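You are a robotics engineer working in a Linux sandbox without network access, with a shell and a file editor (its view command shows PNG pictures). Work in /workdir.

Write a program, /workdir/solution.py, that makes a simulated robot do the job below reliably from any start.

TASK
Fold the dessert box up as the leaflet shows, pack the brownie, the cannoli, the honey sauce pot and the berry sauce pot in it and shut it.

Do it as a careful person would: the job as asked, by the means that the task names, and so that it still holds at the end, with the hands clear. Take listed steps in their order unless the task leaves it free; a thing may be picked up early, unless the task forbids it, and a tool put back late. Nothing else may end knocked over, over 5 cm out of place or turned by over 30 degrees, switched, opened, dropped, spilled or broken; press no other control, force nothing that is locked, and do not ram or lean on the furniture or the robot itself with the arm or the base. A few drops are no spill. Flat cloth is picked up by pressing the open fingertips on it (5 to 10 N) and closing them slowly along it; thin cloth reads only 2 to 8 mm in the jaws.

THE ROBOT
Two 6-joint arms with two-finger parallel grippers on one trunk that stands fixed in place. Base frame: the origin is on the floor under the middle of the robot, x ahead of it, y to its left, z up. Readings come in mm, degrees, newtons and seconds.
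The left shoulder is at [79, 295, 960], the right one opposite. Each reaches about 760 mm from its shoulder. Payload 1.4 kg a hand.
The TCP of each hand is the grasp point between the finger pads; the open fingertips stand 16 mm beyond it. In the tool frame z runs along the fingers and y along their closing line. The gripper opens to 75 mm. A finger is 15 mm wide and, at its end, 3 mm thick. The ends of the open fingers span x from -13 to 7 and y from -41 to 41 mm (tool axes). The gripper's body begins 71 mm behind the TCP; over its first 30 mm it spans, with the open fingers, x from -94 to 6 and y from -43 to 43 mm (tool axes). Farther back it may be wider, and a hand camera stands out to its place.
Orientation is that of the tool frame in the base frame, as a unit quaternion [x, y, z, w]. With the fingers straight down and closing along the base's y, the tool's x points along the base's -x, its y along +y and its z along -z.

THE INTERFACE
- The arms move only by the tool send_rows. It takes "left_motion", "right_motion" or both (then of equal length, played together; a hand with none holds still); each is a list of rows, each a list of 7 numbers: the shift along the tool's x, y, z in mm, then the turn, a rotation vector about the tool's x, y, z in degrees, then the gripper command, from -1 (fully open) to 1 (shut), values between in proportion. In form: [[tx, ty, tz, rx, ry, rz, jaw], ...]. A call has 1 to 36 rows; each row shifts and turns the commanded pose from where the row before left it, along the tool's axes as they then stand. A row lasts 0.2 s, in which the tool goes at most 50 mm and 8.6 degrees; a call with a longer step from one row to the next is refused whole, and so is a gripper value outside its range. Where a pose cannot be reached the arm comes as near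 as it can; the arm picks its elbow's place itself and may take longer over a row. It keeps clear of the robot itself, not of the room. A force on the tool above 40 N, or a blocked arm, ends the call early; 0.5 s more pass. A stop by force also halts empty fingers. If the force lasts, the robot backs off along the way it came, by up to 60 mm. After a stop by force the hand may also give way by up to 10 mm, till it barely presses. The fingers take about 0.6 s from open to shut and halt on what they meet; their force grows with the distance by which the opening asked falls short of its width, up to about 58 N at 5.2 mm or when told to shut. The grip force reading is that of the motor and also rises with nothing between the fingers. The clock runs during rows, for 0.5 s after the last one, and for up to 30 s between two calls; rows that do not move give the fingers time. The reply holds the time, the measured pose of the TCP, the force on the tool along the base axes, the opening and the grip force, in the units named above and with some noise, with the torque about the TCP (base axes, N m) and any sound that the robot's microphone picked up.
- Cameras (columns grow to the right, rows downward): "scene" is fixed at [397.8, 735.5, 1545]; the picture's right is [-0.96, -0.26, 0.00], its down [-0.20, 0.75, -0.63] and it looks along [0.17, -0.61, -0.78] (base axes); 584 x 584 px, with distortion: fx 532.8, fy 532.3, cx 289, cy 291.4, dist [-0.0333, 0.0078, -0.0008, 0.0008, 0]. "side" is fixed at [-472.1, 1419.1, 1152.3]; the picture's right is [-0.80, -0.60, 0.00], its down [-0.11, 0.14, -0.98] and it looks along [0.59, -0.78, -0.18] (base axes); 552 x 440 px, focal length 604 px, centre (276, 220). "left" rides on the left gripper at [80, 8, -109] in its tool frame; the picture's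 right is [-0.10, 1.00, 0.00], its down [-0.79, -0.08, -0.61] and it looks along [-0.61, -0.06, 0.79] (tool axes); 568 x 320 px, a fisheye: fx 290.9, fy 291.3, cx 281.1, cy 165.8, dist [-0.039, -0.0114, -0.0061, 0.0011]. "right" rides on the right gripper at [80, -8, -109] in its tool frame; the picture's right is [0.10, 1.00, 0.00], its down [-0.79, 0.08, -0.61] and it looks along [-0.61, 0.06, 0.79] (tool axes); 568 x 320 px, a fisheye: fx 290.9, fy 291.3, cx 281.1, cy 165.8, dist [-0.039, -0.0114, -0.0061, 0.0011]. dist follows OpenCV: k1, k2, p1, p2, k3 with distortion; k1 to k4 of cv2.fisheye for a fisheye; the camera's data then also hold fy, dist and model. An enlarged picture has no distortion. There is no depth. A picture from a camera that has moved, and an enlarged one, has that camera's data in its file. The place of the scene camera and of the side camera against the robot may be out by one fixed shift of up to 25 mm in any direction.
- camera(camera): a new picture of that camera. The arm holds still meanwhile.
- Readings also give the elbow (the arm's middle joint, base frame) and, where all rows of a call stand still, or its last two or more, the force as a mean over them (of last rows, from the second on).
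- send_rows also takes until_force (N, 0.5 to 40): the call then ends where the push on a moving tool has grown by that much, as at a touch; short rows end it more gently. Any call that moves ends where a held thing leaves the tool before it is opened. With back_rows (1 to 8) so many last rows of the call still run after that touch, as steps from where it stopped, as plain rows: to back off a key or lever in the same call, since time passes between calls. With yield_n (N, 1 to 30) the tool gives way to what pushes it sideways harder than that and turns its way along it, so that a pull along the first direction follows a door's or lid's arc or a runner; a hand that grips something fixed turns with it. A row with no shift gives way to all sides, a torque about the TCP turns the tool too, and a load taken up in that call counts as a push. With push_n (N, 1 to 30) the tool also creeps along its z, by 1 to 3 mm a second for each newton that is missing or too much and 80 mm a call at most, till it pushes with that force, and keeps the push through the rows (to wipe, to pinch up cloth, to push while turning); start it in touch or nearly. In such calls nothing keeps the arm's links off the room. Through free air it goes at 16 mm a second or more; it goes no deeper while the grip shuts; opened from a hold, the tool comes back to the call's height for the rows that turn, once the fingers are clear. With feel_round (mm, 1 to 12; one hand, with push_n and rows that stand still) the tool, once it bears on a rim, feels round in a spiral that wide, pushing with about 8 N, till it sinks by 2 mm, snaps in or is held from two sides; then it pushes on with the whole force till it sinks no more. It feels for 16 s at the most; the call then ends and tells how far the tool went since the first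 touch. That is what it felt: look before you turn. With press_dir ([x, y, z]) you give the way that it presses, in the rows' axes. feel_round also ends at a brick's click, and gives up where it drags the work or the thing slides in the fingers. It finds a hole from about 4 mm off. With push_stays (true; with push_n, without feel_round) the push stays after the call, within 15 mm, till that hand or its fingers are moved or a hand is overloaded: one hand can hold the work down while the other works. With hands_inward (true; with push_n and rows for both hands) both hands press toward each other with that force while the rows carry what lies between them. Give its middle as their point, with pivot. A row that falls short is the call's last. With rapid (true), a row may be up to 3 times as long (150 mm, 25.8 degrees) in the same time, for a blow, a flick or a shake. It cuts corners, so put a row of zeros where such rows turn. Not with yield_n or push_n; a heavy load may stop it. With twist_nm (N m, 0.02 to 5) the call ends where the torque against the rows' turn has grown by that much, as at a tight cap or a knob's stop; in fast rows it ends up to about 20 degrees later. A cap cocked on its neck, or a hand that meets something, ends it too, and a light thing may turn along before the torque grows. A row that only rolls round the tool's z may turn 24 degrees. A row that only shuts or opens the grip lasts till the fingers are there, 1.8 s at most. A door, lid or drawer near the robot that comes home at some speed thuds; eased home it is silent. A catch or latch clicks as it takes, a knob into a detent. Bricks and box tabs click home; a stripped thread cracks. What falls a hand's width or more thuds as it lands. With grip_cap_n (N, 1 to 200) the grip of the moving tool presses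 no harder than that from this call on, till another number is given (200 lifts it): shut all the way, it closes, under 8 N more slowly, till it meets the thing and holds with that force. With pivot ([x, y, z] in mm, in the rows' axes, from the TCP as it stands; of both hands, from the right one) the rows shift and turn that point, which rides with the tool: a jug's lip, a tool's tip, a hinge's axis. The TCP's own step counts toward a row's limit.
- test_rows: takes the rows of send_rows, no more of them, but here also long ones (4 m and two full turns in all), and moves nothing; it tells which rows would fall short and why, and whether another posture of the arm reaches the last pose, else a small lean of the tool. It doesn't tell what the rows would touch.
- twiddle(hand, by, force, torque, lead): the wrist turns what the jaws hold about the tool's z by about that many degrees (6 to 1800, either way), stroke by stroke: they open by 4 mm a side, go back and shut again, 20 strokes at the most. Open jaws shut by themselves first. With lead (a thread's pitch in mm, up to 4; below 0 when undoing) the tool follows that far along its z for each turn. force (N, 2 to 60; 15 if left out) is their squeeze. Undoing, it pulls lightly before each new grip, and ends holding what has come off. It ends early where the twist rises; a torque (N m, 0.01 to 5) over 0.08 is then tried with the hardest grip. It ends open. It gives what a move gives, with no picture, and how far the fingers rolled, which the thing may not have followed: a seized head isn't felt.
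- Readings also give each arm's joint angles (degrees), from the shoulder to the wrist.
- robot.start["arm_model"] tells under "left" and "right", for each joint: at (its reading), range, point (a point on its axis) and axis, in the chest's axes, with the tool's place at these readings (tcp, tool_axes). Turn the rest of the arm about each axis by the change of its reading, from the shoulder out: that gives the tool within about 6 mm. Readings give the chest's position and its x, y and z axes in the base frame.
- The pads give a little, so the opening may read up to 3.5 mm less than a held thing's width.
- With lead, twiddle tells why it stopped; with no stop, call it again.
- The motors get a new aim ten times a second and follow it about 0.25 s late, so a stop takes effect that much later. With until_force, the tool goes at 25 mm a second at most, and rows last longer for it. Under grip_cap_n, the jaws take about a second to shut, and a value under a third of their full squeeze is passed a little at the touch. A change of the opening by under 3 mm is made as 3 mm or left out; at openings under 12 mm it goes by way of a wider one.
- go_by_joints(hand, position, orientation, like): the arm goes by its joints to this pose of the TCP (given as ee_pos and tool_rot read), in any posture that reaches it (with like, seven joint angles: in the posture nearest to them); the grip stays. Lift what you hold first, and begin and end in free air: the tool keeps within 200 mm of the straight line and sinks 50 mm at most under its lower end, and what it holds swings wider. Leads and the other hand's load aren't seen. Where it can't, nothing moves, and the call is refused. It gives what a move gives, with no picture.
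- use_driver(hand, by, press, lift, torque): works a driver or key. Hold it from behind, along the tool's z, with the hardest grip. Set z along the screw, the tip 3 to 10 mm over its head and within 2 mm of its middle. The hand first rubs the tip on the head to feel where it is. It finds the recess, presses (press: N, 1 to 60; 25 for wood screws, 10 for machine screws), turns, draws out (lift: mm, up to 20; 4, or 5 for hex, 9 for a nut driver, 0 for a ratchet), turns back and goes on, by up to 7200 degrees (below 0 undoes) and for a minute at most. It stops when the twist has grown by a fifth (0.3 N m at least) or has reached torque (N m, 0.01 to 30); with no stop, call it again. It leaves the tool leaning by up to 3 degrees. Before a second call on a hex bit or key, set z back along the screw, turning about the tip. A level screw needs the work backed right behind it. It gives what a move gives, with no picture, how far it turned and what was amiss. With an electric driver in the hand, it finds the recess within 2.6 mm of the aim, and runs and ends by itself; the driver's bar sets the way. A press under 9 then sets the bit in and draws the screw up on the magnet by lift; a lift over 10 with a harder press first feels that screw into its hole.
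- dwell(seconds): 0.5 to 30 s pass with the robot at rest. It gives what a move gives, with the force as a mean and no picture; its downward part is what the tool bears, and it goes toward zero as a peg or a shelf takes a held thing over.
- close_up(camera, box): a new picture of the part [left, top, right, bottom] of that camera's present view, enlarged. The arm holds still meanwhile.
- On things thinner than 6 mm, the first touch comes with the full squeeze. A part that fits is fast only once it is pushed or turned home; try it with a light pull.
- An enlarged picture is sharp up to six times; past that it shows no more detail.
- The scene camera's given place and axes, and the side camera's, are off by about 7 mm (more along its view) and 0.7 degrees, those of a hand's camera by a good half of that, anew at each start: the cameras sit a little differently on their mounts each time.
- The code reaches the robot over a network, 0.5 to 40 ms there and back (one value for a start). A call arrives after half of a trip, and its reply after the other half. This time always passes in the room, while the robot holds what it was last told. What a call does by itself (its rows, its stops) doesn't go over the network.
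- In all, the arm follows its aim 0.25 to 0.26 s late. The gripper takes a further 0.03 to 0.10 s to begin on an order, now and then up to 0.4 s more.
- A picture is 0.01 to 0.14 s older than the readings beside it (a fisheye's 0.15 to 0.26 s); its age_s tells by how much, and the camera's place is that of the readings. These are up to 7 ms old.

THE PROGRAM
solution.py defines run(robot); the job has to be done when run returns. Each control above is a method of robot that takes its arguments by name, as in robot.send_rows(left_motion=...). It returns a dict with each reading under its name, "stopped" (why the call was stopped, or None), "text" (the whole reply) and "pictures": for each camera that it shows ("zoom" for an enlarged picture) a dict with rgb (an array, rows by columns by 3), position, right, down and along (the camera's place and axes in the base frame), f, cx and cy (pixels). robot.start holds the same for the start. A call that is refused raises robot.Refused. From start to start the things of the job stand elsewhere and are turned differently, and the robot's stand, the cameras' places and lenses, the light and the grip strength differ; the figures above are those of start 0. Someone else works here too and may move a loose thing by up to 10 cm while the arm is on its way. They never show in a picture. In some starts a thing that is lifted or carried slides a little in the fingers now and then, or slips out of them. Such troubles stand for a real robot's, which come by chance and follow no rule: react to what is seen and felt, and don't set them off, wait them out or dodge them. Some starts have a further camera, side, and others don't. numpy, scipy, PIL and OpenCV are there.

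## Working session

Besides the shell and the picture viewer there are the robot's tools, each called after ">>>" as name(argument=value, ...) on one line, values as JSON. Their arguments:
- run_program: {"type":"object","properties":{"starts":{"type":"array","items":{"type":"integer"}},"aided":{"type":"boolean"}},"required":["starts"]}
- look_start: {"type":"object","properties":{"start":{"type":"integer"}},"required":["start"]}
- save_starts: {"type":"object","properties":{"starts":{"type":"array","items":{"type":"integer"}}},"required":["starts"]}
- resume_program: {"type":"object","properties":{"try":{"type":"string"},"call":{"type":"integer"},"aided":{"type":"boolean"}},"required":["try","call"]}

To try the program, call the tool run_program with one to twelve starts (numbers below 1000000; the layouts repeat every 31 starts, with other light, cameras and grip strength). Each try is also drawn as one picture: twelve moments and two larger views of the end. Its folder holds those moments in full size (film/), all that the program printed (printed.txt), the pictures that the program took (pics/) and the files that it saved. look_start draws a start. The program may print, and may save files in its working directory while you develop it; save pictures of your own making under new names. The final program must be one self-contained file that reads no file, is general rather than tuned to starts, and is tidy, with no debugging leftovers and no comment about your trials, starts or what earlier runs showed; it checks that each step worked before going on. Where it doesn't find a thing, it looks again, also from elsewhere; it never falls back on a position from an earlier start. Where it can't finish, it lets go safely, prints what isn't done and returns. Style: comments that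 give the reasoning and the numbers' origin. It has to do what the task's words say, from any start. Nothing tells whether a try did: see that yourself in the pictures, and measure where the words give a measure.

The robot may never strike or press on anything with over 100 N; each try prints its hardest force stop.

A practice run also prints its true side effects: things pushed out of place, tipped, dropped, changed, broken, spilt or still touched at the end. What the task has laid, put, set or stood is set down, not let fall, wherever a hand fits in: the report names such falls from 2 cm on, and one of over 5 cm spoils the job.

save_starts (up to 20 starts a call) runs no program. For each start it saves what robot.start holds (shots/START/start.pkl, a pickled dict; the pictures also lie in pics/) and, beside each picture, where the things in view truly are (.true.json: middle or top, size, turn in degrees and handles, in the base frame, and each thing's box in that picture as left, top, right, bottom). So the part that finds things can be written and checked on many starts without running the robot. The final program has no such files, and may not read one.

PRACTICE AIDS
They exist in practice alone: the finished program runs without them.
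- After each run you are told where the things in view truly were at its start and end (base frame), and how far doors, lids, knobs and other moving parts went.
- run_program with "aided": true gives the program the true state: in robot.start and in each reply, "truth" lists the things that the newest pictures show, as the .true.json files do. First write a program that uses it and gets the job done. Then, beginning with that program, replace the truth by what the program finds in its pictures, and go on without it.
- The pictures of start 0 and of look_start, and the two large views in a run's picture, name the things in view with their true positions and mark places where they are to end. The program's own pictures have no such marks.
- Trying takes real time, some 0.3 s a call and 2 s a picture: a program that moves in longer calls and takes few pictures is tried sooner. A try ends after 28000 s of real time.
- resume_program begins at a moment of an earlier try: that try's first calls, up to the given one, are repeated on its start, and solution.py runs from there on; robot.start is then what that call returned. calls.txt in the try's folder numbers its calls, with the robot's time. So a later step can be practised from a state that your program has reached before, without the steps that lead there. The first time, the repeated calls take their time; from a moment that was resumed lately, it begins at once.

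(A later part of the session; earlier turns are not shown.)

```bash
cd /workdir; cat dev/e8.py dev/e21.py dev/e38.py
```

```text
def land(L,arm,pose,point,finger,height=(40,14,4)):
    """pose(shift) -> path entry; come down in stages, making up for the error read on the way"""
    bias=np.zeros(3)
    for h in height:
        L.g.move({arm:[pose(bias+h*Z)]},200 if h==height[0] else 70)
        err=L.box.tip(arm,finger)-point-h*Z; print('   land',h,err)
        bias[:2]-=0.8*err[:2]
    return bias
def front(L):
    g=L.g; l=g.left; b=L.box; L.only=['F']
    h=np.array([-62,60,CARD]); u=-X; ax=cross(u,Z); R0=axes(-Z,Y)
    def pose(a,gap,H=0,shift=0,jaw=None): return b.pose(h+shift,rot(ax,a)@R0,gap,-u,-H*Z,jaw)
    g.move({l:[pose(-3,75,0,90*Z)]},240)
    bias=land(L,l,lambda d:pose(-3,75,0,d+2*X),h+2*X,-u)
    L.go(l,[pose(-3,75,4,bias+2*X),pose(-3,75,22,bias+2*X)],'press',40,-u)
    h=L.box.tip(l,-u); h[2]=CARD
    for k,(C,top) in enumerate([(10,36),(14,38),(20,38),(20,38),(20,38)]):
        L.go(l,[pose(-3,l.width-5,22,jaw=0)],'close',60,-u,wait=4,grip_cap_n=C)
        w=l.width
        if w<10: break
        L.go(l,[pose(top,w,22,jaw=0)],'roll',60,-u)
        if l.width<10: break
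        L.go(l,[pose(top,l.width,22,jaw=75),pose(-3,min(75,l.width+12),22,jaw=75)],'back',80,-u)
    L.shot([-64,60,30],100)
def lean(L):
    g=L.g; l=g.left; b=L.sense(); L.only=['F']; R0=axes(-Z,Y)
    def pose(a,H=0,up=0,jaw=0): return b.pose(np.array([-64,60,0])+rot(Y,a)@[0,0,4+up],rot(Y,a)@R0,3,None,-H*Z,jaw)
    L.go(l,[pose(0,6)],'pinch',60,grip_cap_n=40,wait=2)
    for a in (12,23):
        L.go(l,[pose(a,6)],'lean%d'%a,60,wait=1)
    L.go(l,[pose(5,6),pose(5,0,jaw=60),pose(0,0,100,jaw=60)],'free',100)
    g.reply=L.robot.dwell(seconds=3); L.rep(l,'3s')
def run(robot):
    Lab(robot).play(front,lean)
def front(L): L.box.angles['front']=50
def move1(L):
    L.box=Box(390,146,75,L.box.angles); l=L.g.left; L.g.move({l:[L.box.pose([-64,60,60],axes(-Z,Y),3)]})
def drag(L,arm,to):
    g=L.g; b=L.box; p,R=arm.true(arm.goal)[:2]; p,R=b.local(p),b.R.T@R
    L.go(arm,[Box(*(b.xya+t*(np.array(to)-b.xya))).pose(p,R,3,jaw=0) for t in np.linspace(0,1,6)],'drag',100,wait=1); L.box=Box(*to,b.angles)
def turn50(L):
    L.only=['F']; L.sense(); drag(L,L.g.left,(385,146,50)); let_go(L,L.g.left,40); L.sense()
def stroke(L):
    g=L.g; l,r=g.arms; L.only=['F','B','lid','tuck']; b=L.sense(); u=X; h=np.array([248,40,CARD])
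    def pose(o,a,gap,H=0,shift=0,jaw=None): return b.pose(h+shift,tool(u,-a,o[0],0,o[1]),gap,-u,-H*Z,jaw)
    opts=[(abs(a)/5,(k,a)) for k in (1,-1) for a in (0,-10,10)]
    o=opts[pick(l,[(c,[pose(o,-3,75,0,50*Z),pose(o,-3,75),pose(o,48,65)]) for c,o in opts])][1]; print(o)
    travel(g,l,pose(o,-3,75,0,45*Z),b); bias=np.zeros(3)
    for z in (14,4):
        g.move({l:[pose(o,-3,75,0,bias+z*Z)]},70); err=b.tip(l,-u)-h-z*Z; print('   land',z,err); bias[:2]-=0.8*err[:2]
    L.go(l,[pose(o,-3,75,4,bias),pose(o,-3,75,20,bias)],'press',40,-u)
    h=b.tip(l,-u); h[2]=CARD
    for C in (7,9,14):
        L.go(l,[pose(o,-3,l.width-5,20,jaw=0)],'close',60,-u,wait=4,grip_cap_n=C); w=l.width
        L.go(l,[pose(o,48,w,20,jaw=0)],'roll',75,-u,wait=4)
        if l.width<22: break
        L.go(l,[pose(o,48,l.width,20,jaw=75),pose(o,-3,min(75,l.width+12),20,jaw=75)],'back',90,-u)
    g.reply=L.robot.dwell(seconds=3); L.rep(l,'3s',-u)
    L.go(l,[pose(o,48,l.width,20,jaw=60),pose(o,20,60,12),pose(o,10,60,0),pose(o,5,60,0,15*Z)],'open',100,-u)
    L.box=b.folded({'flap':66}); L.sense()
def chain(b,o,plate,psi,f=(0,0),d=22,gap=3,jaw=0):
    p=np.array([64,o[2],1.4])+rot(-Y,plate)@(189.5*X)+rot(-Y,psi)@(d*X)
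    return b.pose(p,rot(-Y,psi-90)@rot(X,o[1])@tool(X,0,o[0]),gap,None,rot(-Y,plate)@[f[0],0,f[1]],jaw)
def swing_parts(b,o):
    c=lambda *a,**k: chain(b,o,*a,**k)
    return [[c(0,90,gap=60,jaw=60)],[c(0,90)],[c(a,np.interp(a,[0,20,95],[90,100,148]),(0,1.6)) for a in (10,20,35,50,65,80,95)],[c(80,140,(0,1)),c(65,128),c(52,116)]]
def over_parts(b,o):
    R=rot(X,o[1])@tool(X,o[2],o[0])
    def at(a,r,f=0,out=0,z=0): return b.pose(np.array([64,40,1.4])+rot(-Y,a)@[r,0,-4-out]+z*Z+out*X*0,R,75,-X,rot(-Y,a)@[0,0,f])
    def ridge(a,f=0,back=0,z=-22): return b.pose(np.array([64,40,1.4])+rot(-Y,a)@[190,0,0]+[9+back,0,z],R,75,-X,[-f,0,0])
    return [[ridge(50,0,22,70)],[ridge(50,0,22,-15)],[ridge(60,1.5),ridge(75,1.5),ridge(90,1.5)],[at(100,150,2),at(106,100,3)],[at(112,56,5)],[at(126,54,6)],[at(140,54,7)],[at(155,54,9)],[at(155,54,9)],[at(135,54,4),at(110,54,1),at(95,54,0,15),at(90,60,0,35,200)]]
def backwall(L):
    g=L.g; l,r=g.arms; b=L.sense(); L.only=['F','B','lid','tuck','lbe']
    k=1 if (b.R.T@l.pose()[1][:,0])@tool(X,0,1)[:,0]>0 else -1
    opts=[(abs(a)/10,(k,a,40)) for a in (0,-10,10,-20,20)]
    o=opts[pick(l,[(c,sum(swing_parts(b,o),[])) for c,o in opts])][1]; P=swing_parts(b,o); print(o)
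    opts=[(abs(a)/10+abs(t-10)/10,(k,a,t)) for a in (0,-10,10,-20,20) for t in (10,0,20)]
    o2=opts[pick(l,[(c,sum(over_parts(b,o),[])[:-1]) for c,o in opts])][1]; Q=over_parts(b,o2); print(o2); L.mem['o2']=o2
    held(L,l,sum(P,[])[::2]+sum(Q,[])[:-1:2],[b.folded({'back':a}) for a in (100,130,158)],[(20,-190),(20,-215),(0,-225)],18,first=False); b=L.sense(); P=swing_parts(b,o)
    g.move({l:P[0]},100); L.go(l,P[1],'pinch',60,grip_cap_n=200,wait=3)
    L.go(l,P[2][:3],'35',130); L.go(l,P[2][3:],'95',170); g.reply=L.robot.dwell(seconds=3); L.rep(l,'3s'); L.shot([80,0,90],220)
    L.go(l,P[3],'down',170); let_go(L,l,60,60); L.box=b.folded({'back':52}); L.sense()
def over(L):
    g=L.g; l,r=g.arms; b=L.sense(); L.only=['F','B','lid','tuck','lbe']; Q=over_parts(b,L.mem['o2']); L.finger=-X; L.rep(l,'start')
    travel(g,l,Q[0][0],b); L.go(l,Q[1],'behind',150,-X); L.go(l,Q[2],'90',150,-X); L.go(l,Q[3],'106',150,-X); g.push(l,Q[4:9],120,18); L.shot([30,0,60],190)
    g.reply=L.robot.dwell(seconds=7); L.rep(l,'7s',-X); L.go(l,Q[9][:-1],'off',150,-X)
    p,R=r.true(r.goal)[:2]; g.move({r:[(p,R),(p-60*R[:,2],R)]},200); L.box=b.folded({'back':90}); L.sense(); L.shot([60,0,80],220)
def run(robot):
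    Lab(robot).play(front,move1,turn50,stroke,backwall,over)
def backwall(L):
    L.box=Box(390,163,51,{**L.box.angles,'front':43,'back':44,'flap':62}); L.mem['o2']=(1,-20,0); l,r=L.g.arms; hold(L.g,r,L.box,np.array([20,-190,CARD]),leaning(-30,40,0))
def over_parts(b,o):
    R=rot(X,o[1])@tool(X,o[2],o[0])
    def at(a,r,f=0,out=0,z=0): return b.pose(np.array([64,40,1.4])+rot(-Y,a)@[r,0,-4-out]+z*Z+out*X*0,R,75,-X,rot(-Y,a)@[0,0,f])
    def ridge(a,f=0,back=0,z=-22): return b.pose(np.array([64,40,1.4])+rot(-Y,a)@[190,0,0]+[9+back,0,z],R,75,-X,[-f,0,0])
    return [[ridge(50,0,22,70)],[ridge(50,0,22,-15)],[ridge(60,1.5),ridge(75,1.5),ridge(90,1.5)],[at(100,150,2),at(106,100,3)],[at(115,56,3)],[at(128,54,4)],[at(138,54,6)],[at(146,54,7)],[at(146,54,7)],[at(135,54,4),at(110,54,1),at(95,54,0,15),at(90,60,0,35,200)]]
def over(L):
    g=L.g; l,r=g.arms; b=L.sense(); L.only=['F','B','lid','tuck','lbe']; Q=over_parts(b,L.mem['o2']); L.finger=-X; L.rep(l,'start')
    travel(g,l,Q[0][0],b); L.go(l,Q[1],'behind',150,-X); L.go(l,Q[2],'90',150,-X); L.go(l,Q[3],'106',150,-X); g.push(l,Q[4:9],120,9.5)
    g.reply=L.robot.dwell(seconds=7); L.rep(l,'7s',-X); L.go(l,Q[9][:-1],'off',150,-X)
    p,R=r.true(r.goal)[:2]; g.move({r:[(p,R),(p-60*R[:,2],R)]},200); L.box=b.folded({'back':85}); L.sense()
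def ear_path(b,name,wall,o):
    s=SIDES[name]; e=1 if wall=='back' else -1; key='%s %s ear'%(name,wall); a0=min(b.angles[key],0); az0,az1,tilt,r0,r1=o
    def pose(a,f,out=0):
        st=b.folded({key:a,wall:min(b.angles[wall],90) if a>0 else b.angles[wall]}); t=np.clip(a/110,0,1)
        p=b.local(st.on(key,[e*90,s*(136 if a>30 else 143),-5-out]))
        return b.pose(p,leaning(s*(az0+t*(az1-az0)),tilt,s*(r0+t*(r1-r0))),0,None,b.R.T@st.frame(key)[0]@[0,0,f])
    p=pose(a0,0,20); return [(p[0]-55*p[1][:,2],*p[1:]),p,pose(a0,0),pose(25,2),pose(55,2.5),pose(85,2.5),pose(110,2.5),pose(135,3),pose(100,1),pose(70,0),pose(60,0,25)]
def ear_plans(L,b,name,other=None):
    P=[]
    for wall,opts in (('front',[(abs(r+30)/30+abs(t-30)/5+abs(z+80)/10,(-65,z,t,r,r+d)) for r in (0,30,-30,60) for d in (30,0) for t in (25,35) for z in (-80,-60)]),
                      ('back',[(0,(z,-20,50,r0,r1)) for z in (-80,-100) for r0,r1 in((90,30),(90,60),(60,60))])):
        o=opts[pick(getattr(L.g,name),[(c,ear_path(b,name,wall,o)[:8]) for c,o in opts],other,[b],['lid','back','flap',name+' wing'])][1]; print(o); P.append(ear_path(b,name,wall,o))
    return P
def roll_parts(b,s,o,x=-15):
    u=s*Y; ax=cross(u,Z); a0=b.angles[('left' if s>0 else 'right')+' outer']
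    def up(outer,psi,tilt,gap,d=57,f=2):
        p=np.array([x,s*103,1.4])+rot(ax,outer)@(65*u)+rot(ax,psi)@(d*u-4*Z)
        return b.pose(p,tool(u,tilt,o[0],0,o[1]),gap,-u,rot(ax,psi)@(f*Z))
    def at(z,tilt,gap,f=(0,0),jaw=None,y=105): return b.pose([x,s*y,z],tool(u,tilt,o[0],0,o[1]),gap,u,[0,s*f[0],f[1]],jaw)
    return [[at(30,50,0,y=275),at(13,50,0,y=262),at(11,50,0,y=226)],[up(12,17,50,0,f=1),up(30,36,50,0,f=1.3)],
            [up(52,58,50,0,f=1),up(72,83,50,0,f=1.5)],[up(90,112,50,0),up(90,135,48,0,54)],[up(90,165,42,0,52,2.5)],[up(90,197,36,0,50,3)],
            [up(88,160,42,0,52,1),up(70,125,46,0,54,0),at(125,50,0,y=160),at(150,50,0,y=200)]]
def best(L,b,name,other=None,want=10):
    s=SIDES[name]; arm=getattr(L.g,name)
    opts=[(abs(abs(a)-want)/10,(k,a)) for k in (1,-1) for a in (0,20,-20,30,-30,10,-10)]
    o=opts[pick(arm,[(c,[p[-1] for p in roll_parts(b,s,o)[:6]]) for c,o in opts],other,[b.folded({'back':88})],['lid',name+' wing'])][1]; print(o); return roll_parts(b,s,o)
def lifted(b,o,h,f=0):
    p,*rest=grip_pose(b,o,91,force=(0,0,-f)); return (p+h*Z+(128-np.sqrt(128**2-h*h))*b.R[:,0],*rest)
def slant(b,o,r,gap):
    p=grip_pose(b,o,b.angles['front']+8,34)[0]; R=grip_pose(b,o,70)[1]; return p-(r-30)*R[:,2],R,gap,np.zeros(6)
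def bring(L,h,to):
    g=L.g; b=L.sense(); L.only=['F','B']; s=1 if h is g.left else -1; there=Box(*to,b.angles)
    way=[Box(*(b.xya+t*(np.array(to)-b.xya))) for t in np.linspace(0,1,6)]
    opts=[(abs(a)/10,(k,a,s*y)) for k in (1,-1) for a in (0,15,-15,30,-30) for y in (40,)]
    o=opts[pick(h,[(c,[slant(b,o,95,50),slant(b,o,30,50)]+[grip_pose(v,o,90) for v in way]) for c,o in opts])][1]; print(o)
    park(g,g.other(h),b); travel(g,h,slant(b,o,95,50),b); g.move({h:[slant(b,o,30,50)]},120); L.go(h,[grip_pose(b,o,70)],'pinch',60,grip_cap_n=200,wait=3)
    L.go(h,[grip_pose(b,o,70,force=(0,0,-3)),grip_pose(b,o,90,force=(0,0,-4))]+[grip_pose(v,o,90,force=(0,0,-1)) for v in way],'drag',100,wait=1); b=L.box=there
    g.move({h:[grip_pose(b,o,65,force=(0,0,-3))]},100); let_go(L,h,50,70); L.sense()
def rbring(L): bring(L,L.g.right,(415,175,-16))
def take(L,name,to):
    g=L.g; b=L.sense(); s=SIDES[name]; arm=getattr(g,name); h=g.other(arm); F=b.angles['front']; L.only=['F','B']
    there=Box(*to,{**b.angles,'front':85})
    work=Sweep(arm,follow(arm,[p[-1] for p in best(L,there,name)])+sum([follow(arm,p[2:8]) for p in ear_plans(L,there,name)],[]))
    opts=[(abs(a-25)/10+abs(y-35)/10,(k,s*a,-s*y)) for k in (1,-1) for a in (25,15,35) for y in (35,50,65)]
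    ok=[(c,o,follow(h,[slant(b,o,95,50),slant(b,o,30,50),grip_pose(b,o,90)]+[lifted(there,o,55)])) for c,o in opts]; print([round(Sweep(h,t).to_room()) for c,o,t in ok if t])
    ok=[(c,o) for c,o,t in ok if t and Sweep(h,t).to_room()>12]
    o=L.mem['o']=ok[pick(h,[(c,[grip_pose(there,o,91)]) for c,o in ok],work,[there],['flap','lid'])][1]; print(o)
    park(g,arm,b); travel(g,h,slant(b,o,95,50),b); g.move({h:[slant(b,o,30,50)]},120); L.go(h,[grip_pose(b,o,70)],'pinch',60,grip_cap_n=200,wait=3)
    L.go(h,[grip_pose(b,o,70,force=(0,0,-3)),grip_pose(b,o,90,force=(0,0,-4))],'upright',100)
    L.go(h,[grip_pose(Box(*(b.xya+t*(np.array(to)-b.xya))),o,90,force=(0,0,-1)) for t in np.linspace(0,1,6)],'drag',100,wait=1); b=L.box=Box(*to,{**b.angles,'front':85})
    L.go(h,[grip_pose(b,o,85,force=(0,0,-20))],'press',60,wait=1); L.sense(); estimate(L,h)
def estimate(L,h):
    o=L.mem['o']; p,R=h.pose(); n=R[:,1]*np.sign(R[:,1]@L.box.R[:,0]); yaw=azimuth(n); lean=np.degrees(np.arcsin(-n[2]))
    c=p-rot(Z,yaw)@(np.array([-64,o[2],0])+rot(Y,lean)@[0,0,30]); print('  est',c[:2],round(yaw,1),round(90+lean),'z',round(p[2]-TABLE,1),'true',L.box.xya)
def ears(L,name):
    g=L.g; b=L.sense(); arm=getattr(g,name); L.only=['F','B',name[0]+'fe',name[0]+'be',name[0]+'w','lid']; s=SIDES[name]
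    for p,wall in zip(ear_plans(L,b,name,resting(g.other(arm))),('front','back')):
        travel(g,arm,p[0],L.box,0); g.move({arm:p[1:3]},150); L.go(arm,p[3:6],'85',100); L.go(arm,p[6:8],None,100)
        g.reply=L.robot.dwell(seconds=5); L.rep(arm,'5s')
        L.go(arm,p[8:],'off',200); L.box.angles['%s %s ear'%(name,wall)]=78; L.sense()
    L.sense()
    if real() and min(L.box.angles[name+' front ear'],L.box.angles[name+' back ear'])<55: raise SystemExit
def under(L,name):
    g=L.g; b=L.sense(); s=SIDES[name]; arm=getattr(g,name); h=g.other(arm); c=name[0]; L.only=['F','B',c+'O',c+'T',c+'I',c+'fe',c+'be']; o=L.mem['o']; u=s*Y
    P=L.mem['P']=best(L,b,name,resting(h)); travel(g,arm,P[0][0],b)
    L.go(h,[lifted(b,o,0),lifted(b,o,25),lifted(b,o,55)],'lift',100); L.go(arm,P[0][1:],'under',100,-u); L.shot([0,s*170,40],150)
    g.move({h:[lifted(b,o,25),lifted(b,o,0,2),lifted(b,o,0,20)],arm:P[1][:1]},80,wait=1); L.rep(h,'down'); L.sense(); estimate(L,h)
def sweep(L,name):
    g=L.g; b=L.sense(); s=SIDES[name]; arm=getattr(g,name); side_only(L,name); u=s*Y
    P=L.mem['P']=best(L,b,name,resting(g.other(arm))); L.finger=-u
    L.go(arm,P[1][1:],'s1',100,-u); g.push(arm,P[2:6],120,10); g.reply=L.robot.dwell(seconds=3); L.rep(arm,'3s',-u)
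    L.go(arm,P[6],'off',170,-u)
    L.box=b.folded({name+' outer':52,name+' top':25,name+' inner':45}); L.sense()
def shift(L,name,to):
    g=L.g; b=L.sense(); h=g.other(getattr(g,name)); o=L.mem['o']; L.only=['F','B']; arm=getattr(g,name)
    there=Box(*to,b.angles); park(g,arm,b)
    L.go(h,[grip_pose(Box(*(b.xya+t*(np.array(to)-b.xya))),o,91,force=(0,0,-1)) for t in np.linspace(0,1,6)],'drag',100,wait=1,grip_cap_n=200); b=L.box=there
    L.go(h,[grip_pose(b,o,94,force=(0,0,-20))],'press',60,wait=1); L.sense(); estimate(L,h)
def side_only(L,name): c=name[0]; L.only=['F','B','lid',c+'w',c+'O',c+'T',c+'I',c+'fe',c+'be']
def chain(b,o,back,lid,tuck,f=0,d=32,gap=3,jaw=0):
    st=b.folded({'back':back,'lid':lid,'flap':tuck}); R=b.R.T@st.frame('flap')[0]
    a=np.array([cos(o[1]),sin(o[1]),0]); p=b.local(st.on('flap',[254+32,o[2],1.4]+(d-32)*a))
    return b.pose(p,R@axes(-a,o[0]*cross(Z,a)),gap,None,[-f,0,0],jaw)
def nudge(L,name):
    g=L.g; b=L.sense(); s=SIDES[name]; arm=getattr(g,name); side_only(L,name); L.only.append('tuck'); B=b.angles['back']; T=b.angles['flap']
    def parts(o): c=lambda *a,**k: chain(b,o,*a,**k); return [[c(B,0,T,d=95,gap=70,jaw=70)],[c(B,0,T,gap=70,jaw=70)],[c(B,0,T)],[c(85,4,T-8,1),c(92,7,T-8,1.5)]]
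    opts=[(abs(a)/10,(k,s*a,s*y)) for k in (1,-1) for a in (0,15,30,45,-15) for y in (30,)]
    o=opts[pick(arm,[(c,[p[-1] for p in parts(o)]) for c,o in opts],resting(g.other(arm)))][1]; P=parts(o); print(o)
    travel(g,arm,P[0][0],b); g.move({arm:P[1]},130); L.go(arm,P[2],'pinch',60,grip_cap_n=200,wait=3); L.go(arm,P[3],'pull',90,wait=3)
    let_go(L,arm,60,65); L.box=b.folded({'back':89}); L.sense()
def finish_parts(b,s,o):
    u=s*Y; ax=cross(u,Z); name='left' if s>0 else 'right'; a0=b.angles[name+' outer']; k=s
    R=lambda tilt,along: rot(Y,-along)@tool(u,tilt,k)
    def up(outer,psi,tilt,gap=75,f=2,out=0,z=0):
        p=np.array([o[2],s*103,1.4+z])+rot(ax,outer)@(65*u)+rot(ax,psi)@(52*u-(6+out)*Z)
        return b.pose(p,R(tilt,np.interp(tilt,[0,40],[o[0],o[1]])),gap,-u,rot(ax,psi)@(f*Z))
    def at(z,tilt,gap,inward,down,t,jaw=None): return b.pose([o[2]+t*(36-o[2]),s*105,z],R(tilt,o[0]+t*(42-o[0])),gap,u,[0,-s*inward,-down],jaw)
    def palm(force,tilt,jaw,inward=2,y=99,up=0):
        W=R(tilt,48); arm=W@[6,0,-87]; f=force*unit(0.45*W[:,2]-0.55*Z)-inward*u
        tips=np.array([40,s*y,69+up-arm[2]]); tips[1]-=0.5*arm[1]
        return b(tips),b.R@W,jaw,np.r_[b.R@f,b.R@cross(arm,f)]
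    psi=a0+b.angles[name+' top']+b.angles[name+' inner']
    return [[up(a0,psi,40,75,0,22,30)],[up(a0,psi,40,75,0,12)],[up(68,psi+28,40,75,1.5),up(86,160,38,75,2)],[up(90,184,24,70,2.5)],
            [at(55,3,58,6,2,0),at(48,0,56,6,5,0.2),at(42,-2,52,6,6,0.4),at(33,-3,46,6,5,0.7),at(22,-4,38,5,3,1),at(16,-4,32,4,1,1)]],palm,at
def rollover(L,name):
    g=L.g; b=L.sense(); s=SIDES[name]; arm=getattr(g,name); side_only(L,name); u=s*Y; U=b.R@u
    opts=[(abs(a-35)/8+abs(t-30)/10+abs(x)/10,(a,t,x)) for a in (35,45) for t in (20,30,40) for x in (0,-10)]
    def path(o): P,palm,at=finish_parts(b,s,o); return [p[-1] for p in P]+[palm(0,-8,9)]
    o=opts[pick(arm,[(c,path(o)) for c,o in opts],resting(g.other(arm)),[b.folded({'back':90})],['lid',name+' wing','flap'])][1]; print(o); P,palm,at=finish_parts(b,s,o); L.finger=-u
    def rep(tag):
        A=angles(g.reply); O,T,I=[A.get(name[0]+k,0) for k in 'OTI']; q=O+T+I; p,R=arm.pose()
        print('     ',tag,'B%.1f O%.1f T%.1f I%.1f tab y%.1f z%.1f'%(A.get('B',0),O,T,I,103+65*cos(O)+7*cos(O+T)+66*cos(q),1.4+65*sin(O)+7*sin(O+T)+66*sin(q)),'tilt',round(np.degrees(np.arcsin(-R[:,2]@U))),'along',round(np.degrees(np.arccos(-R[2,2]))),'tip',b.local(p).round(),'palm',b.local(p+R@[6,0,-87]).round(),'w',arm.width,'F',arm.felt.round(),g.clicks)
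    travel(g,arm,P[0][0],b); L.go(arm,P[1],None,120,-u,grip_cap_n=200); g.push(arm,P[2:4],120,12); L.finger=u
    L.go(arm,P[4],None,50,u); rep('half'); g.clicks=0
    for k in range(4):
        L.go(arm,[at(15,-4,20,2,-1,1),at(15,-1,9,1,-3,1,0)],None,60,wait=3); rep('shut')
        if arm.width<11.5: break
    p,R=arm.pose(); y=s*b.local(p+R@[6,0,-45])[1]; print('wall at',y)
    if g.clicks<2: L.go(arm,[palm(4,-3,0,0,y),palm(24,-4,0,0,y)],None,40,wait=3,grip_cap_n=10); rep('press')
    if g.clicks<2: L.go(arm,[palm(24,-5,34,0,y)],None,60,wait=3); rep('open')
    if g.clicks<2: L.go(arm,[palm(32,-7,34,0,y)],None,60,wait=3); rep('more')
    p,R=palm(0,0,30,y=y)[:2]; L.go(arm,[palm(0,0,34,0,y,up=5),(p-85*R[:,2]+15*Z,R,34)],None,150); rep('off')
    for dy in (-2,):
        if g.clicks>=2: break
        R=rot(Y,-22)@tool(u,-4,s); T=lambda z,f: b.pose([-3,s*(y+dy),z],R,0,None,f*unit(0.6*R[:,2]-0.4*Z))
        L.go(arm,[T(100,0),T(80,0)],None,100); g.settle([arm]); rep('over')
        L.go(arm,[T(71,0),T(70,28)],None,40,wait=2); rep('tip'); L.go(arm,[T(70,0),T(100,0)],None,100)
    if real() and g.clicks<2: raise SystemExit
    L.box=b.folded({name+' outer':90,name+' top':90,name+' inner':90,'back':88}); L.sense()
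def wing_parts(b,s,o):
    name='left' if s>0 else 'right'; tilt,aside=o; w0=min(b.angles[name+' wing'],0)
    def at(w,lid,gap,f,out=0,jaw=None,d=42,r=58,az=0,back=91):
        st=b.folded({name+' wing':w,'lid':lid,'back':back}); p=b.local(st.on(name+' wing',[128+r,s*(92+d),-out])); R=rot(Z,-s*az)@rot(X,-s*tilt)@tool(-X,0,-s)
        return b.pose(p,R,gap,-X,f*(b.R.T@st.frame(name+' wing')[0]@Z),jaw)
    p=at(w0,b.angles['lid'],50,0,out=32,az=aside,back=b.angles['back']-3)
    return [[(p[0]-60*p[1][:,2],*p[1:])],[p],[at(w0,0,50,1,out=8,az=aside),at(20,11,50,2.2,out=6,az=aside)],[at(45,13,50,3.5,out=4,az=aside)],[at(70,8,54,4.5,out=3,az=aside/2),at(95,0,54,5,out=2)],[at(115,-2,44,5,out=1,d=38,r=55),at(135,-2,32,3,d=33,r=52)],
            [at(155,0,20,1,d=27,r=48),at(178,0,6,0,jaw=0,d=24,r=46)],[at(150,0,45,0,d=27,r=46),at(120,0,65,0,d=30,r=46),at(100,0,70,0,out=8,d=34,r=46),at(95,0,70,0,out=55,d=34,r=46)]]
def wing(L,name):
    g=L.g; b=L.sense(); s=SIDES[name]; arm=getattr(g,name); c=name[0]; L.only=['F','B','lid',c+'w',c+'T','tuck']; L.finger=-X
    opts=[(abs(t-70)/8+abs(a)/8,(t,a)) for t in (70,62,78) for a in (15,0,-15)]
    o=opts[pick(arm,[(c,[p[-1] for p in wing_parts(b,s,o)]) for c,o in opts],resting(g.other(arm)),[b],['flap'])][1]; print(o); P=wing_parts(b,s,o)
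    travel(g,arm,P[0][0],b); g.move({arm:P[1]},120); g.settle([arm],3); L.rep(arm,'behind',-X); g.push(arm,P[2:6],100,10); L.go(arm,P[6],'shut',80,-X,wait=3,grip_cap_n=200)
    g.reply=L.robot.dwell(seconds=6); L.rep(arm,'6s'); L.go(arm,P[7],'off',120,-X); L.box=b.folded({name+' wing':100}); L.sense()
def rwing(L): wing(L,'right')
def rtake(L): take(L,'right',(420,175,-16))
def rears(L): ears(L,'right')
def runder(L): under(L,'right')
def rsweep(L): sweep(L,'right')
def rshift(L): shift(L,'right',(410,130,5))
def rnudge(L): nudge(L,'right')
def rroll(L): rollover(L,'right')
def side_grip(b,o,tip=0,press=0,out=0,gap=10,jaw=0):
    R=rot(Y,-o[0])@tool(-Y,0,-1); p=np.array([o[1],-100,30.])-out*R[:,2]; W=rot(X,tip); e=np.array([0,-104,0]); p,R=e+W@(p-e),W@R
    return b(p),b.R@R,jaw,np.r_[b.R@[0,0,-press],b.R@[-60*press,0,0]]
def rgrip(L):
    g=L.g; b=L.sense(); l,r=g.arms; L.only=['F','B','rw','rT']; to=(410,90,10); there=Box(*to,b.angles)
    opts=[(abs(a-35)/10+abs(x+25)/20,(a,x)) for a in (25,35,45) for x in (-15,-25,-35)]
    o=L.mem['g']=opts[pick(r,[(c,[side_grip(b,o,out=70,jaw=45),side_grip(b,o,jaw=45),side_grip(there,o),side_grip(there,o,9)]) for c,o in opts],resting(l),[b],['right wing','front','lid'])][1]; print(o)
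    travel(g,r,side_grip(b,o,out=70,jaw=45),b); g.move({r:[side_grip(b,o,jaw=45)]},120); L.go(r,[side_grip(b,o)],'pinch',60,grip_cap_n=200,wait=3)
    g.move({l:[grip_pose(b,L.mem['o'],90)]},100); let_go(L,l,40,70); park(g,l,b)
    L.go(r,[side_grip(Box(*(b.xya+t*(np.array(to)-b.xya))),o,press=1) for t in np.linspace(0,1,6)],'drag',100,wait=1); b=L.box=there
    L.go(r,[side_grip(b,o,press=18)],'press',60,wait=1); L.sense()
def lears(L): ears(L,'left')
def lunder(L):
    g=L.g; b=L.sense(); l,r=g.arms; side_only(L,'left'); o=L.mem['g']
    P=best(L,b,'left',resting(r)); travel(g,l,P[0][0],b)
    L.go(r,[side_grip(b,o,0,2),side_grip(b,o,7,0)],'tip',60); L.go(l,P[0][1:],'under',100,-Y)
    g.move({r:[side_grip(b,o,0,2),side_grip(b,o,0,18)],l:P[1][:1]},60,wait=1); L.rep(r,'down'); L.sense()
def lsweep(L): sweep(L,'left')
def lroll(L): rollover(L,'left')
def lwing(L): wing(L,'left')
def letgo(L):
    g=L.g; b=L.sense(); l,r=g.arms; o=L.mem['g']; to=(435,110,-20); park(g,l,b)
    L.go(r,[side_grip(Box(*(b.xya+t*(np.array(to)-b.xya))),o,press=1) for t in np.linspace(0,1,6)],'drag',100,wait=1); b=L.box=Box(*to,b.angles)
    g.move({r:[side_grip(b,o)]},100); let_go(L,r,45,75); L.sense()
def lower_parts(b,az):
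    def at(lid,tuck,out=0,radial=0,round=0):
        st=b.folded({'lid':lid,'flap':tuck,'back':90})
        return b.pose(b.local(st.on('flap',[254+15,0,-4-out])),leaning(az,40,0),0,None,rot(-Y,lid+8)@[-round,0,-radial])
    l0,t0=b.angles['lid'],b.angles['flap']
    return [[at(l0,t0,40)],[at(l0,t0,14)],[at(l0,t0),at(l0+3,70,0,3,0.5),at(14,74,0,4,1.5),at(26,74,0,4,2),at(38,74,0,4,2)],[at(50,72,0,3.5,2),at(60,72,0,3,2),at(68,72,0,3,2)],[at(60,68,0,2,1),at(48,68,0,1,0.5),at(42,68,8),at(35,68,30)]]
def lower(L):
    g=L.g; b=L.sense(); l,r=g.arms; L.only=['F','B','lid','tuck','rw','lw']; L.finger=None
    opts=[(abs(a+30)/10,a) for a in (-15,-30,-45)]
    o=opts[pick(l,[(c,[p[-1] for p in lower_parts(b,o)]) for c,o in opts])][1]; print(o); P=lower_parts(b,o)
    park(g,r,b); travel(g,l,P[0][0],b); g.move({l:P[1]},100); g.settle([l],3); L.rep(l,'over')
    for p in P[2:4]: L.go(l,p,'down',60)
    g.reply=L.robot.dwell(seconds=4); L.rep(l,'4s'); L.go(l,P[4],'off',80); L.box=b.folded({'lid':45}); L.sense()
def stop_pose(b,o,out=0,f=0,z=42):
    R=leaning(*o); p=np.array([65.4,0,42]); balls=hand_balls(0,-1); c=p+balls[:,:3]@R.T; low=(c[:,2]-balls[:,3]*0.5<66)&(c[:,1]>-104)
    v=np.where(low,65.4+balls[:,3]-c[:,0],-99); i=v.argmax(); p[0]+=v[i]+out; p[1]-=c[i,1]+5
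    return b.pose(p+(z-42)*Z,R,0,None,[-f,0,0])
def corner_parts(b,o):
    k,along=o
    R=lambda phi: rot(-Y,phi)@rot(X,along)@tool(-X,0,k)
    def at(lid,tuck,radial=0,round=0,out=0,phi=30,gap=55):
        st=b.folded({'lid':lid,'flap':tuck,'back':90})
        return b.pose(b.local(st.on('flap',[254+40,0,-out])),R(phi),gap,-X,rot(-Y,lid+17)@[-round,0,-radial])
    def top(lid,f,up=0,phi=12): return b.pose(np.array([64,0,65.4+up])+rot(-Y,lid)@[3,0,75],R(phi),75,X,-f*Z)
    l0,t0=b.angles['lid'],b.angles['flap']
    return [[at(l0,t0,out=55)],[at(l0,t0,out=16)],[at(l0,t0),at(l0,80,2.5,0)],[at(l0+2,98,5,0)],[at(l0+4,115,8,0)],[at(l0+6,115,8,0.5)],[at(56,115,8,1)],[at(63,115,8,1.5)],[at(69,112,7.5,2,phi=27)],
            [top(70,3,phi=17),top(72,3)],[top(82,6),top(90,14)],[top(90,0),top(90,0,60)]]
def close(L):
    g=L.g; b=L.sense(); l,r=g.arms; L.only=['F','B','lid','tuck','rw','lw']
    opts=[(abs(a+20)/10,(k,a)) for k in (1,-1) for a in (-15,-30)]
    o=opts[pick(l,[(c,[p[-1] for p in corner_parts(b,o)]) for c,o in opts])][1]; print(o); P=corner_parts(b,o)
    work=Sweep(l,follow(l,[p[-1] for p in P[1:10]]))
    opts=[(abs(z-105)/15+abs(t-45)/15+abs(k+45)/45,(z,t,k)) for z in (90,75,105) for t in (30,45,60) for k in (0,45,-45)]
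    q=opts[pick(r,[(c,[stop_pose(b,q,25,0,80),stop_pose(b,q,15),stop_pose(b,q,0,5)]) for c,q in opts],work,[b],['lid','right wing','right outer'])][1]; print(q)
    travel(g,r,stop_pose(b,q,25,0,80),b); g.move({r:[stop_pose(b,q,15)]},100); g.settle([r],3); L.go(r,[stop_pose(b,q,4)],'stop',50)
    travel(g,l,P[0][0],b); g.move({l:P[1]},100); g.settle([l],2); L.rep(l,'over',-X); extra=np.zeros(6)
    for k,f in zip(range(2,9),(0.5,2.5,5,5,5,5,5)):
        g.move({l:[(*p[:3],p[3]+extra) for p in P[k]],r:[stop_pose(b,q,0,f)]},50,wait=1); L.rep(l,'tuck',-X); print('    r',b.tip(r).round(),'e',((l.pose()[0]-l.true(l.goal)[0])@b.R).round(),extra[:3]@b.R)
        t=b.R@rot(-Y,62)@X; extra[:3]+=0.6*t*(l.missing()@t)
    L.shot([0,0,80],150)
    g.move({l:P[9],r:[stop_pose(b,q,0,0),stop_pose(b,q,12)]},50); L.rep(l,'top',X); L.go(l,P[10],'press',50,X)
    g.reply=L.robot.dwell(seconds=5); L.rep(l,'5s')
    L.go(l,P[11],'off',80); g.reply=L.robot.dwell(seconds=10); L.rep(l,'10s'); L.shot([0,0,50],150)
def run(robot):
    Lab(robot).play(backwall,over,rbring,rtake,rears,runder,rsweep,rshift,rroll,rwing,rgrip,lears,lunder,lsweep,lroll,lwing,letgo,lower,close)
```

```bash
cd /workdir; cat dev/fake.py dev/env.py
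```

```text
"""Ideal kinematic stand-in: catches reach errors before a real try."""
import sys,pickle,json,glob,os
import numpy as np
ns={}; exec(compile(open('/workdir/solution.py').read(),'solution.py','exec'),ns)
s=int(sys.argv[1]); st=pickle.load(open(f'/workdir/shots/{s%31}/start.pkl','rb'))
st['truth']=json.load(open(f'/workdir/shots/{s%31}/pics/000_scene.true.json'))['things']
from scipy.spatial.transform import Rotation as Rot
class R:
    class Refused(Exception): pass
    start=st
    def __init__(s): s.a={h:ns['Arm'](h,st) for h in('left','right')}; s.r=dict(st); s.r['text']='time_s'; s.r['stopped']=None; s.n=0
    def send_rows(s,**k):
        s.r=dict(s.r); s.n+=1
        for h,a in s.a.items():
            rows=k.get(h+'_motion')
            if not rows: continue
            p=np.array(s.r[h+'_ee_pos']); Q=ns['from_quat'](s.r[h+'_tool_rot']); n=len(rows)
            for w in rows:
                assert np.linalg.norm(w[:3])<=50 and np.linalg.norm(w[3:6])<=8.6
                p=p+Q@w[:3]; Q=Q@ns['turn'](w[3:6]); q=a.solve(p+16*Q[:,2],Q,a.q)
                if q is None: print('  FAKE unreachable',h,p,a.q)
                else: a.q=q
            s.r[h+'_ee_pos']=list(p); s.r[h+'_tool_rot']=list(Rot.from_matrix(Q).as_quat()); s.r[h+'_joint angles']=list(np.insert(a.q,2,0)); s.r[h+'_grip_width']=(1-rows[-1][6])*37.5
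            d=ns['between'](*[ns['arm_balls'](v,v.q,40) for v in s.a.values()])
            if d<12: print('  FAKE arms near',h,round(d),'call',s.n); 
        s.r['time_s']+=0.2*n+0.5; return s.r
    def go_by_joints(s,**k): return s.r
    def dwell(s,seconds): s.r['time_s']+=seconds; return s.r
    def camera(s,camera): return s.r
    def close_up(s,camera,box): return dict(s.r,pictures={'zoom':st['pictures']['scene']})
ns['startno']=lambda:s; ns['montage']=lambda *a,**k:None
if 'Lab' in ns:
    ns['Lab'].mark=lambda *a:None; ns['trace']=lambda *a:None; ns['Arm'].missing=lambda s:np.zeros(3); ns['FAKE']=1; ns['STIFF']=ns['STIFF']*1e4
    if len(sys.argv)<3: ns['Lab'].rep=lambda *a,**k:None; ns['print']=lambda *a,**k:None
    ns['survey']=lambda *a:None; s0=ns['Lab'].sense; ns['Lab'].sense=lambda L:s0(L) if not L.box.xya.any() else L.box; ex=os.path.exists
    ns['pickle']=type('P',(),dict(load=staticmethod(lambda f:dict(left=np.zeros(18),right=np.zeros(18))),dump=staticmethod(lambda *a:None)))
    ns['open']=lambda *a:None
os.chdir('/tmp'); r=R(); ns['run'](r); print('fake ok',s,round(r.r['time_s']),'s',r.n,'calls')
import sys,pickle,json
import numpy as np
np.set_printoptions(precision=1,suppress=True,linewidth=200)
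exec(open('/workdir/dev/c0_core.py').read()); exec(open('/workdir/dev/c1_flat.py').read()); exec(open('/workdir/dev/c2_box.py').read()); exec(open('/workdir/dev/c3_plan.py').read())
def start(s):
    st=pickle.load(open(f'/workdir/shots/{s%31}/start.pkl','rb'))
    st['truth']=json.load(open(f'/workdir/shots/{s%31}/pics/000_scene.true.json'))['things']; return st
_st=start(21); LA,RA=Arm('left',_st),Arm('right',_st)
def scan(arm,fn,xs=(340,380,420),ys=(50,180,310),yaws=range(-30,91,15)):
    """joint room (deg) for box poses; fn(box)->list of alternative paths"""
    print('yaw      ',*['%3d'%a for a in yaws])
    for x in xs:
        for y in ys:
            row=[]
            for a in yaws:
                best=None
                for path in fn(Box(x,y,a)):
                    st=follow(arm,path)
                    if st:
                        sw=Sweep(arm,st); v=min(sw.room,sw.to_room()+10); best=v if best is None else max(best,v)
                row.append('  .' if best is None else '%3d'%best)
            print('%3d %4d '%(x,y),*row)
```

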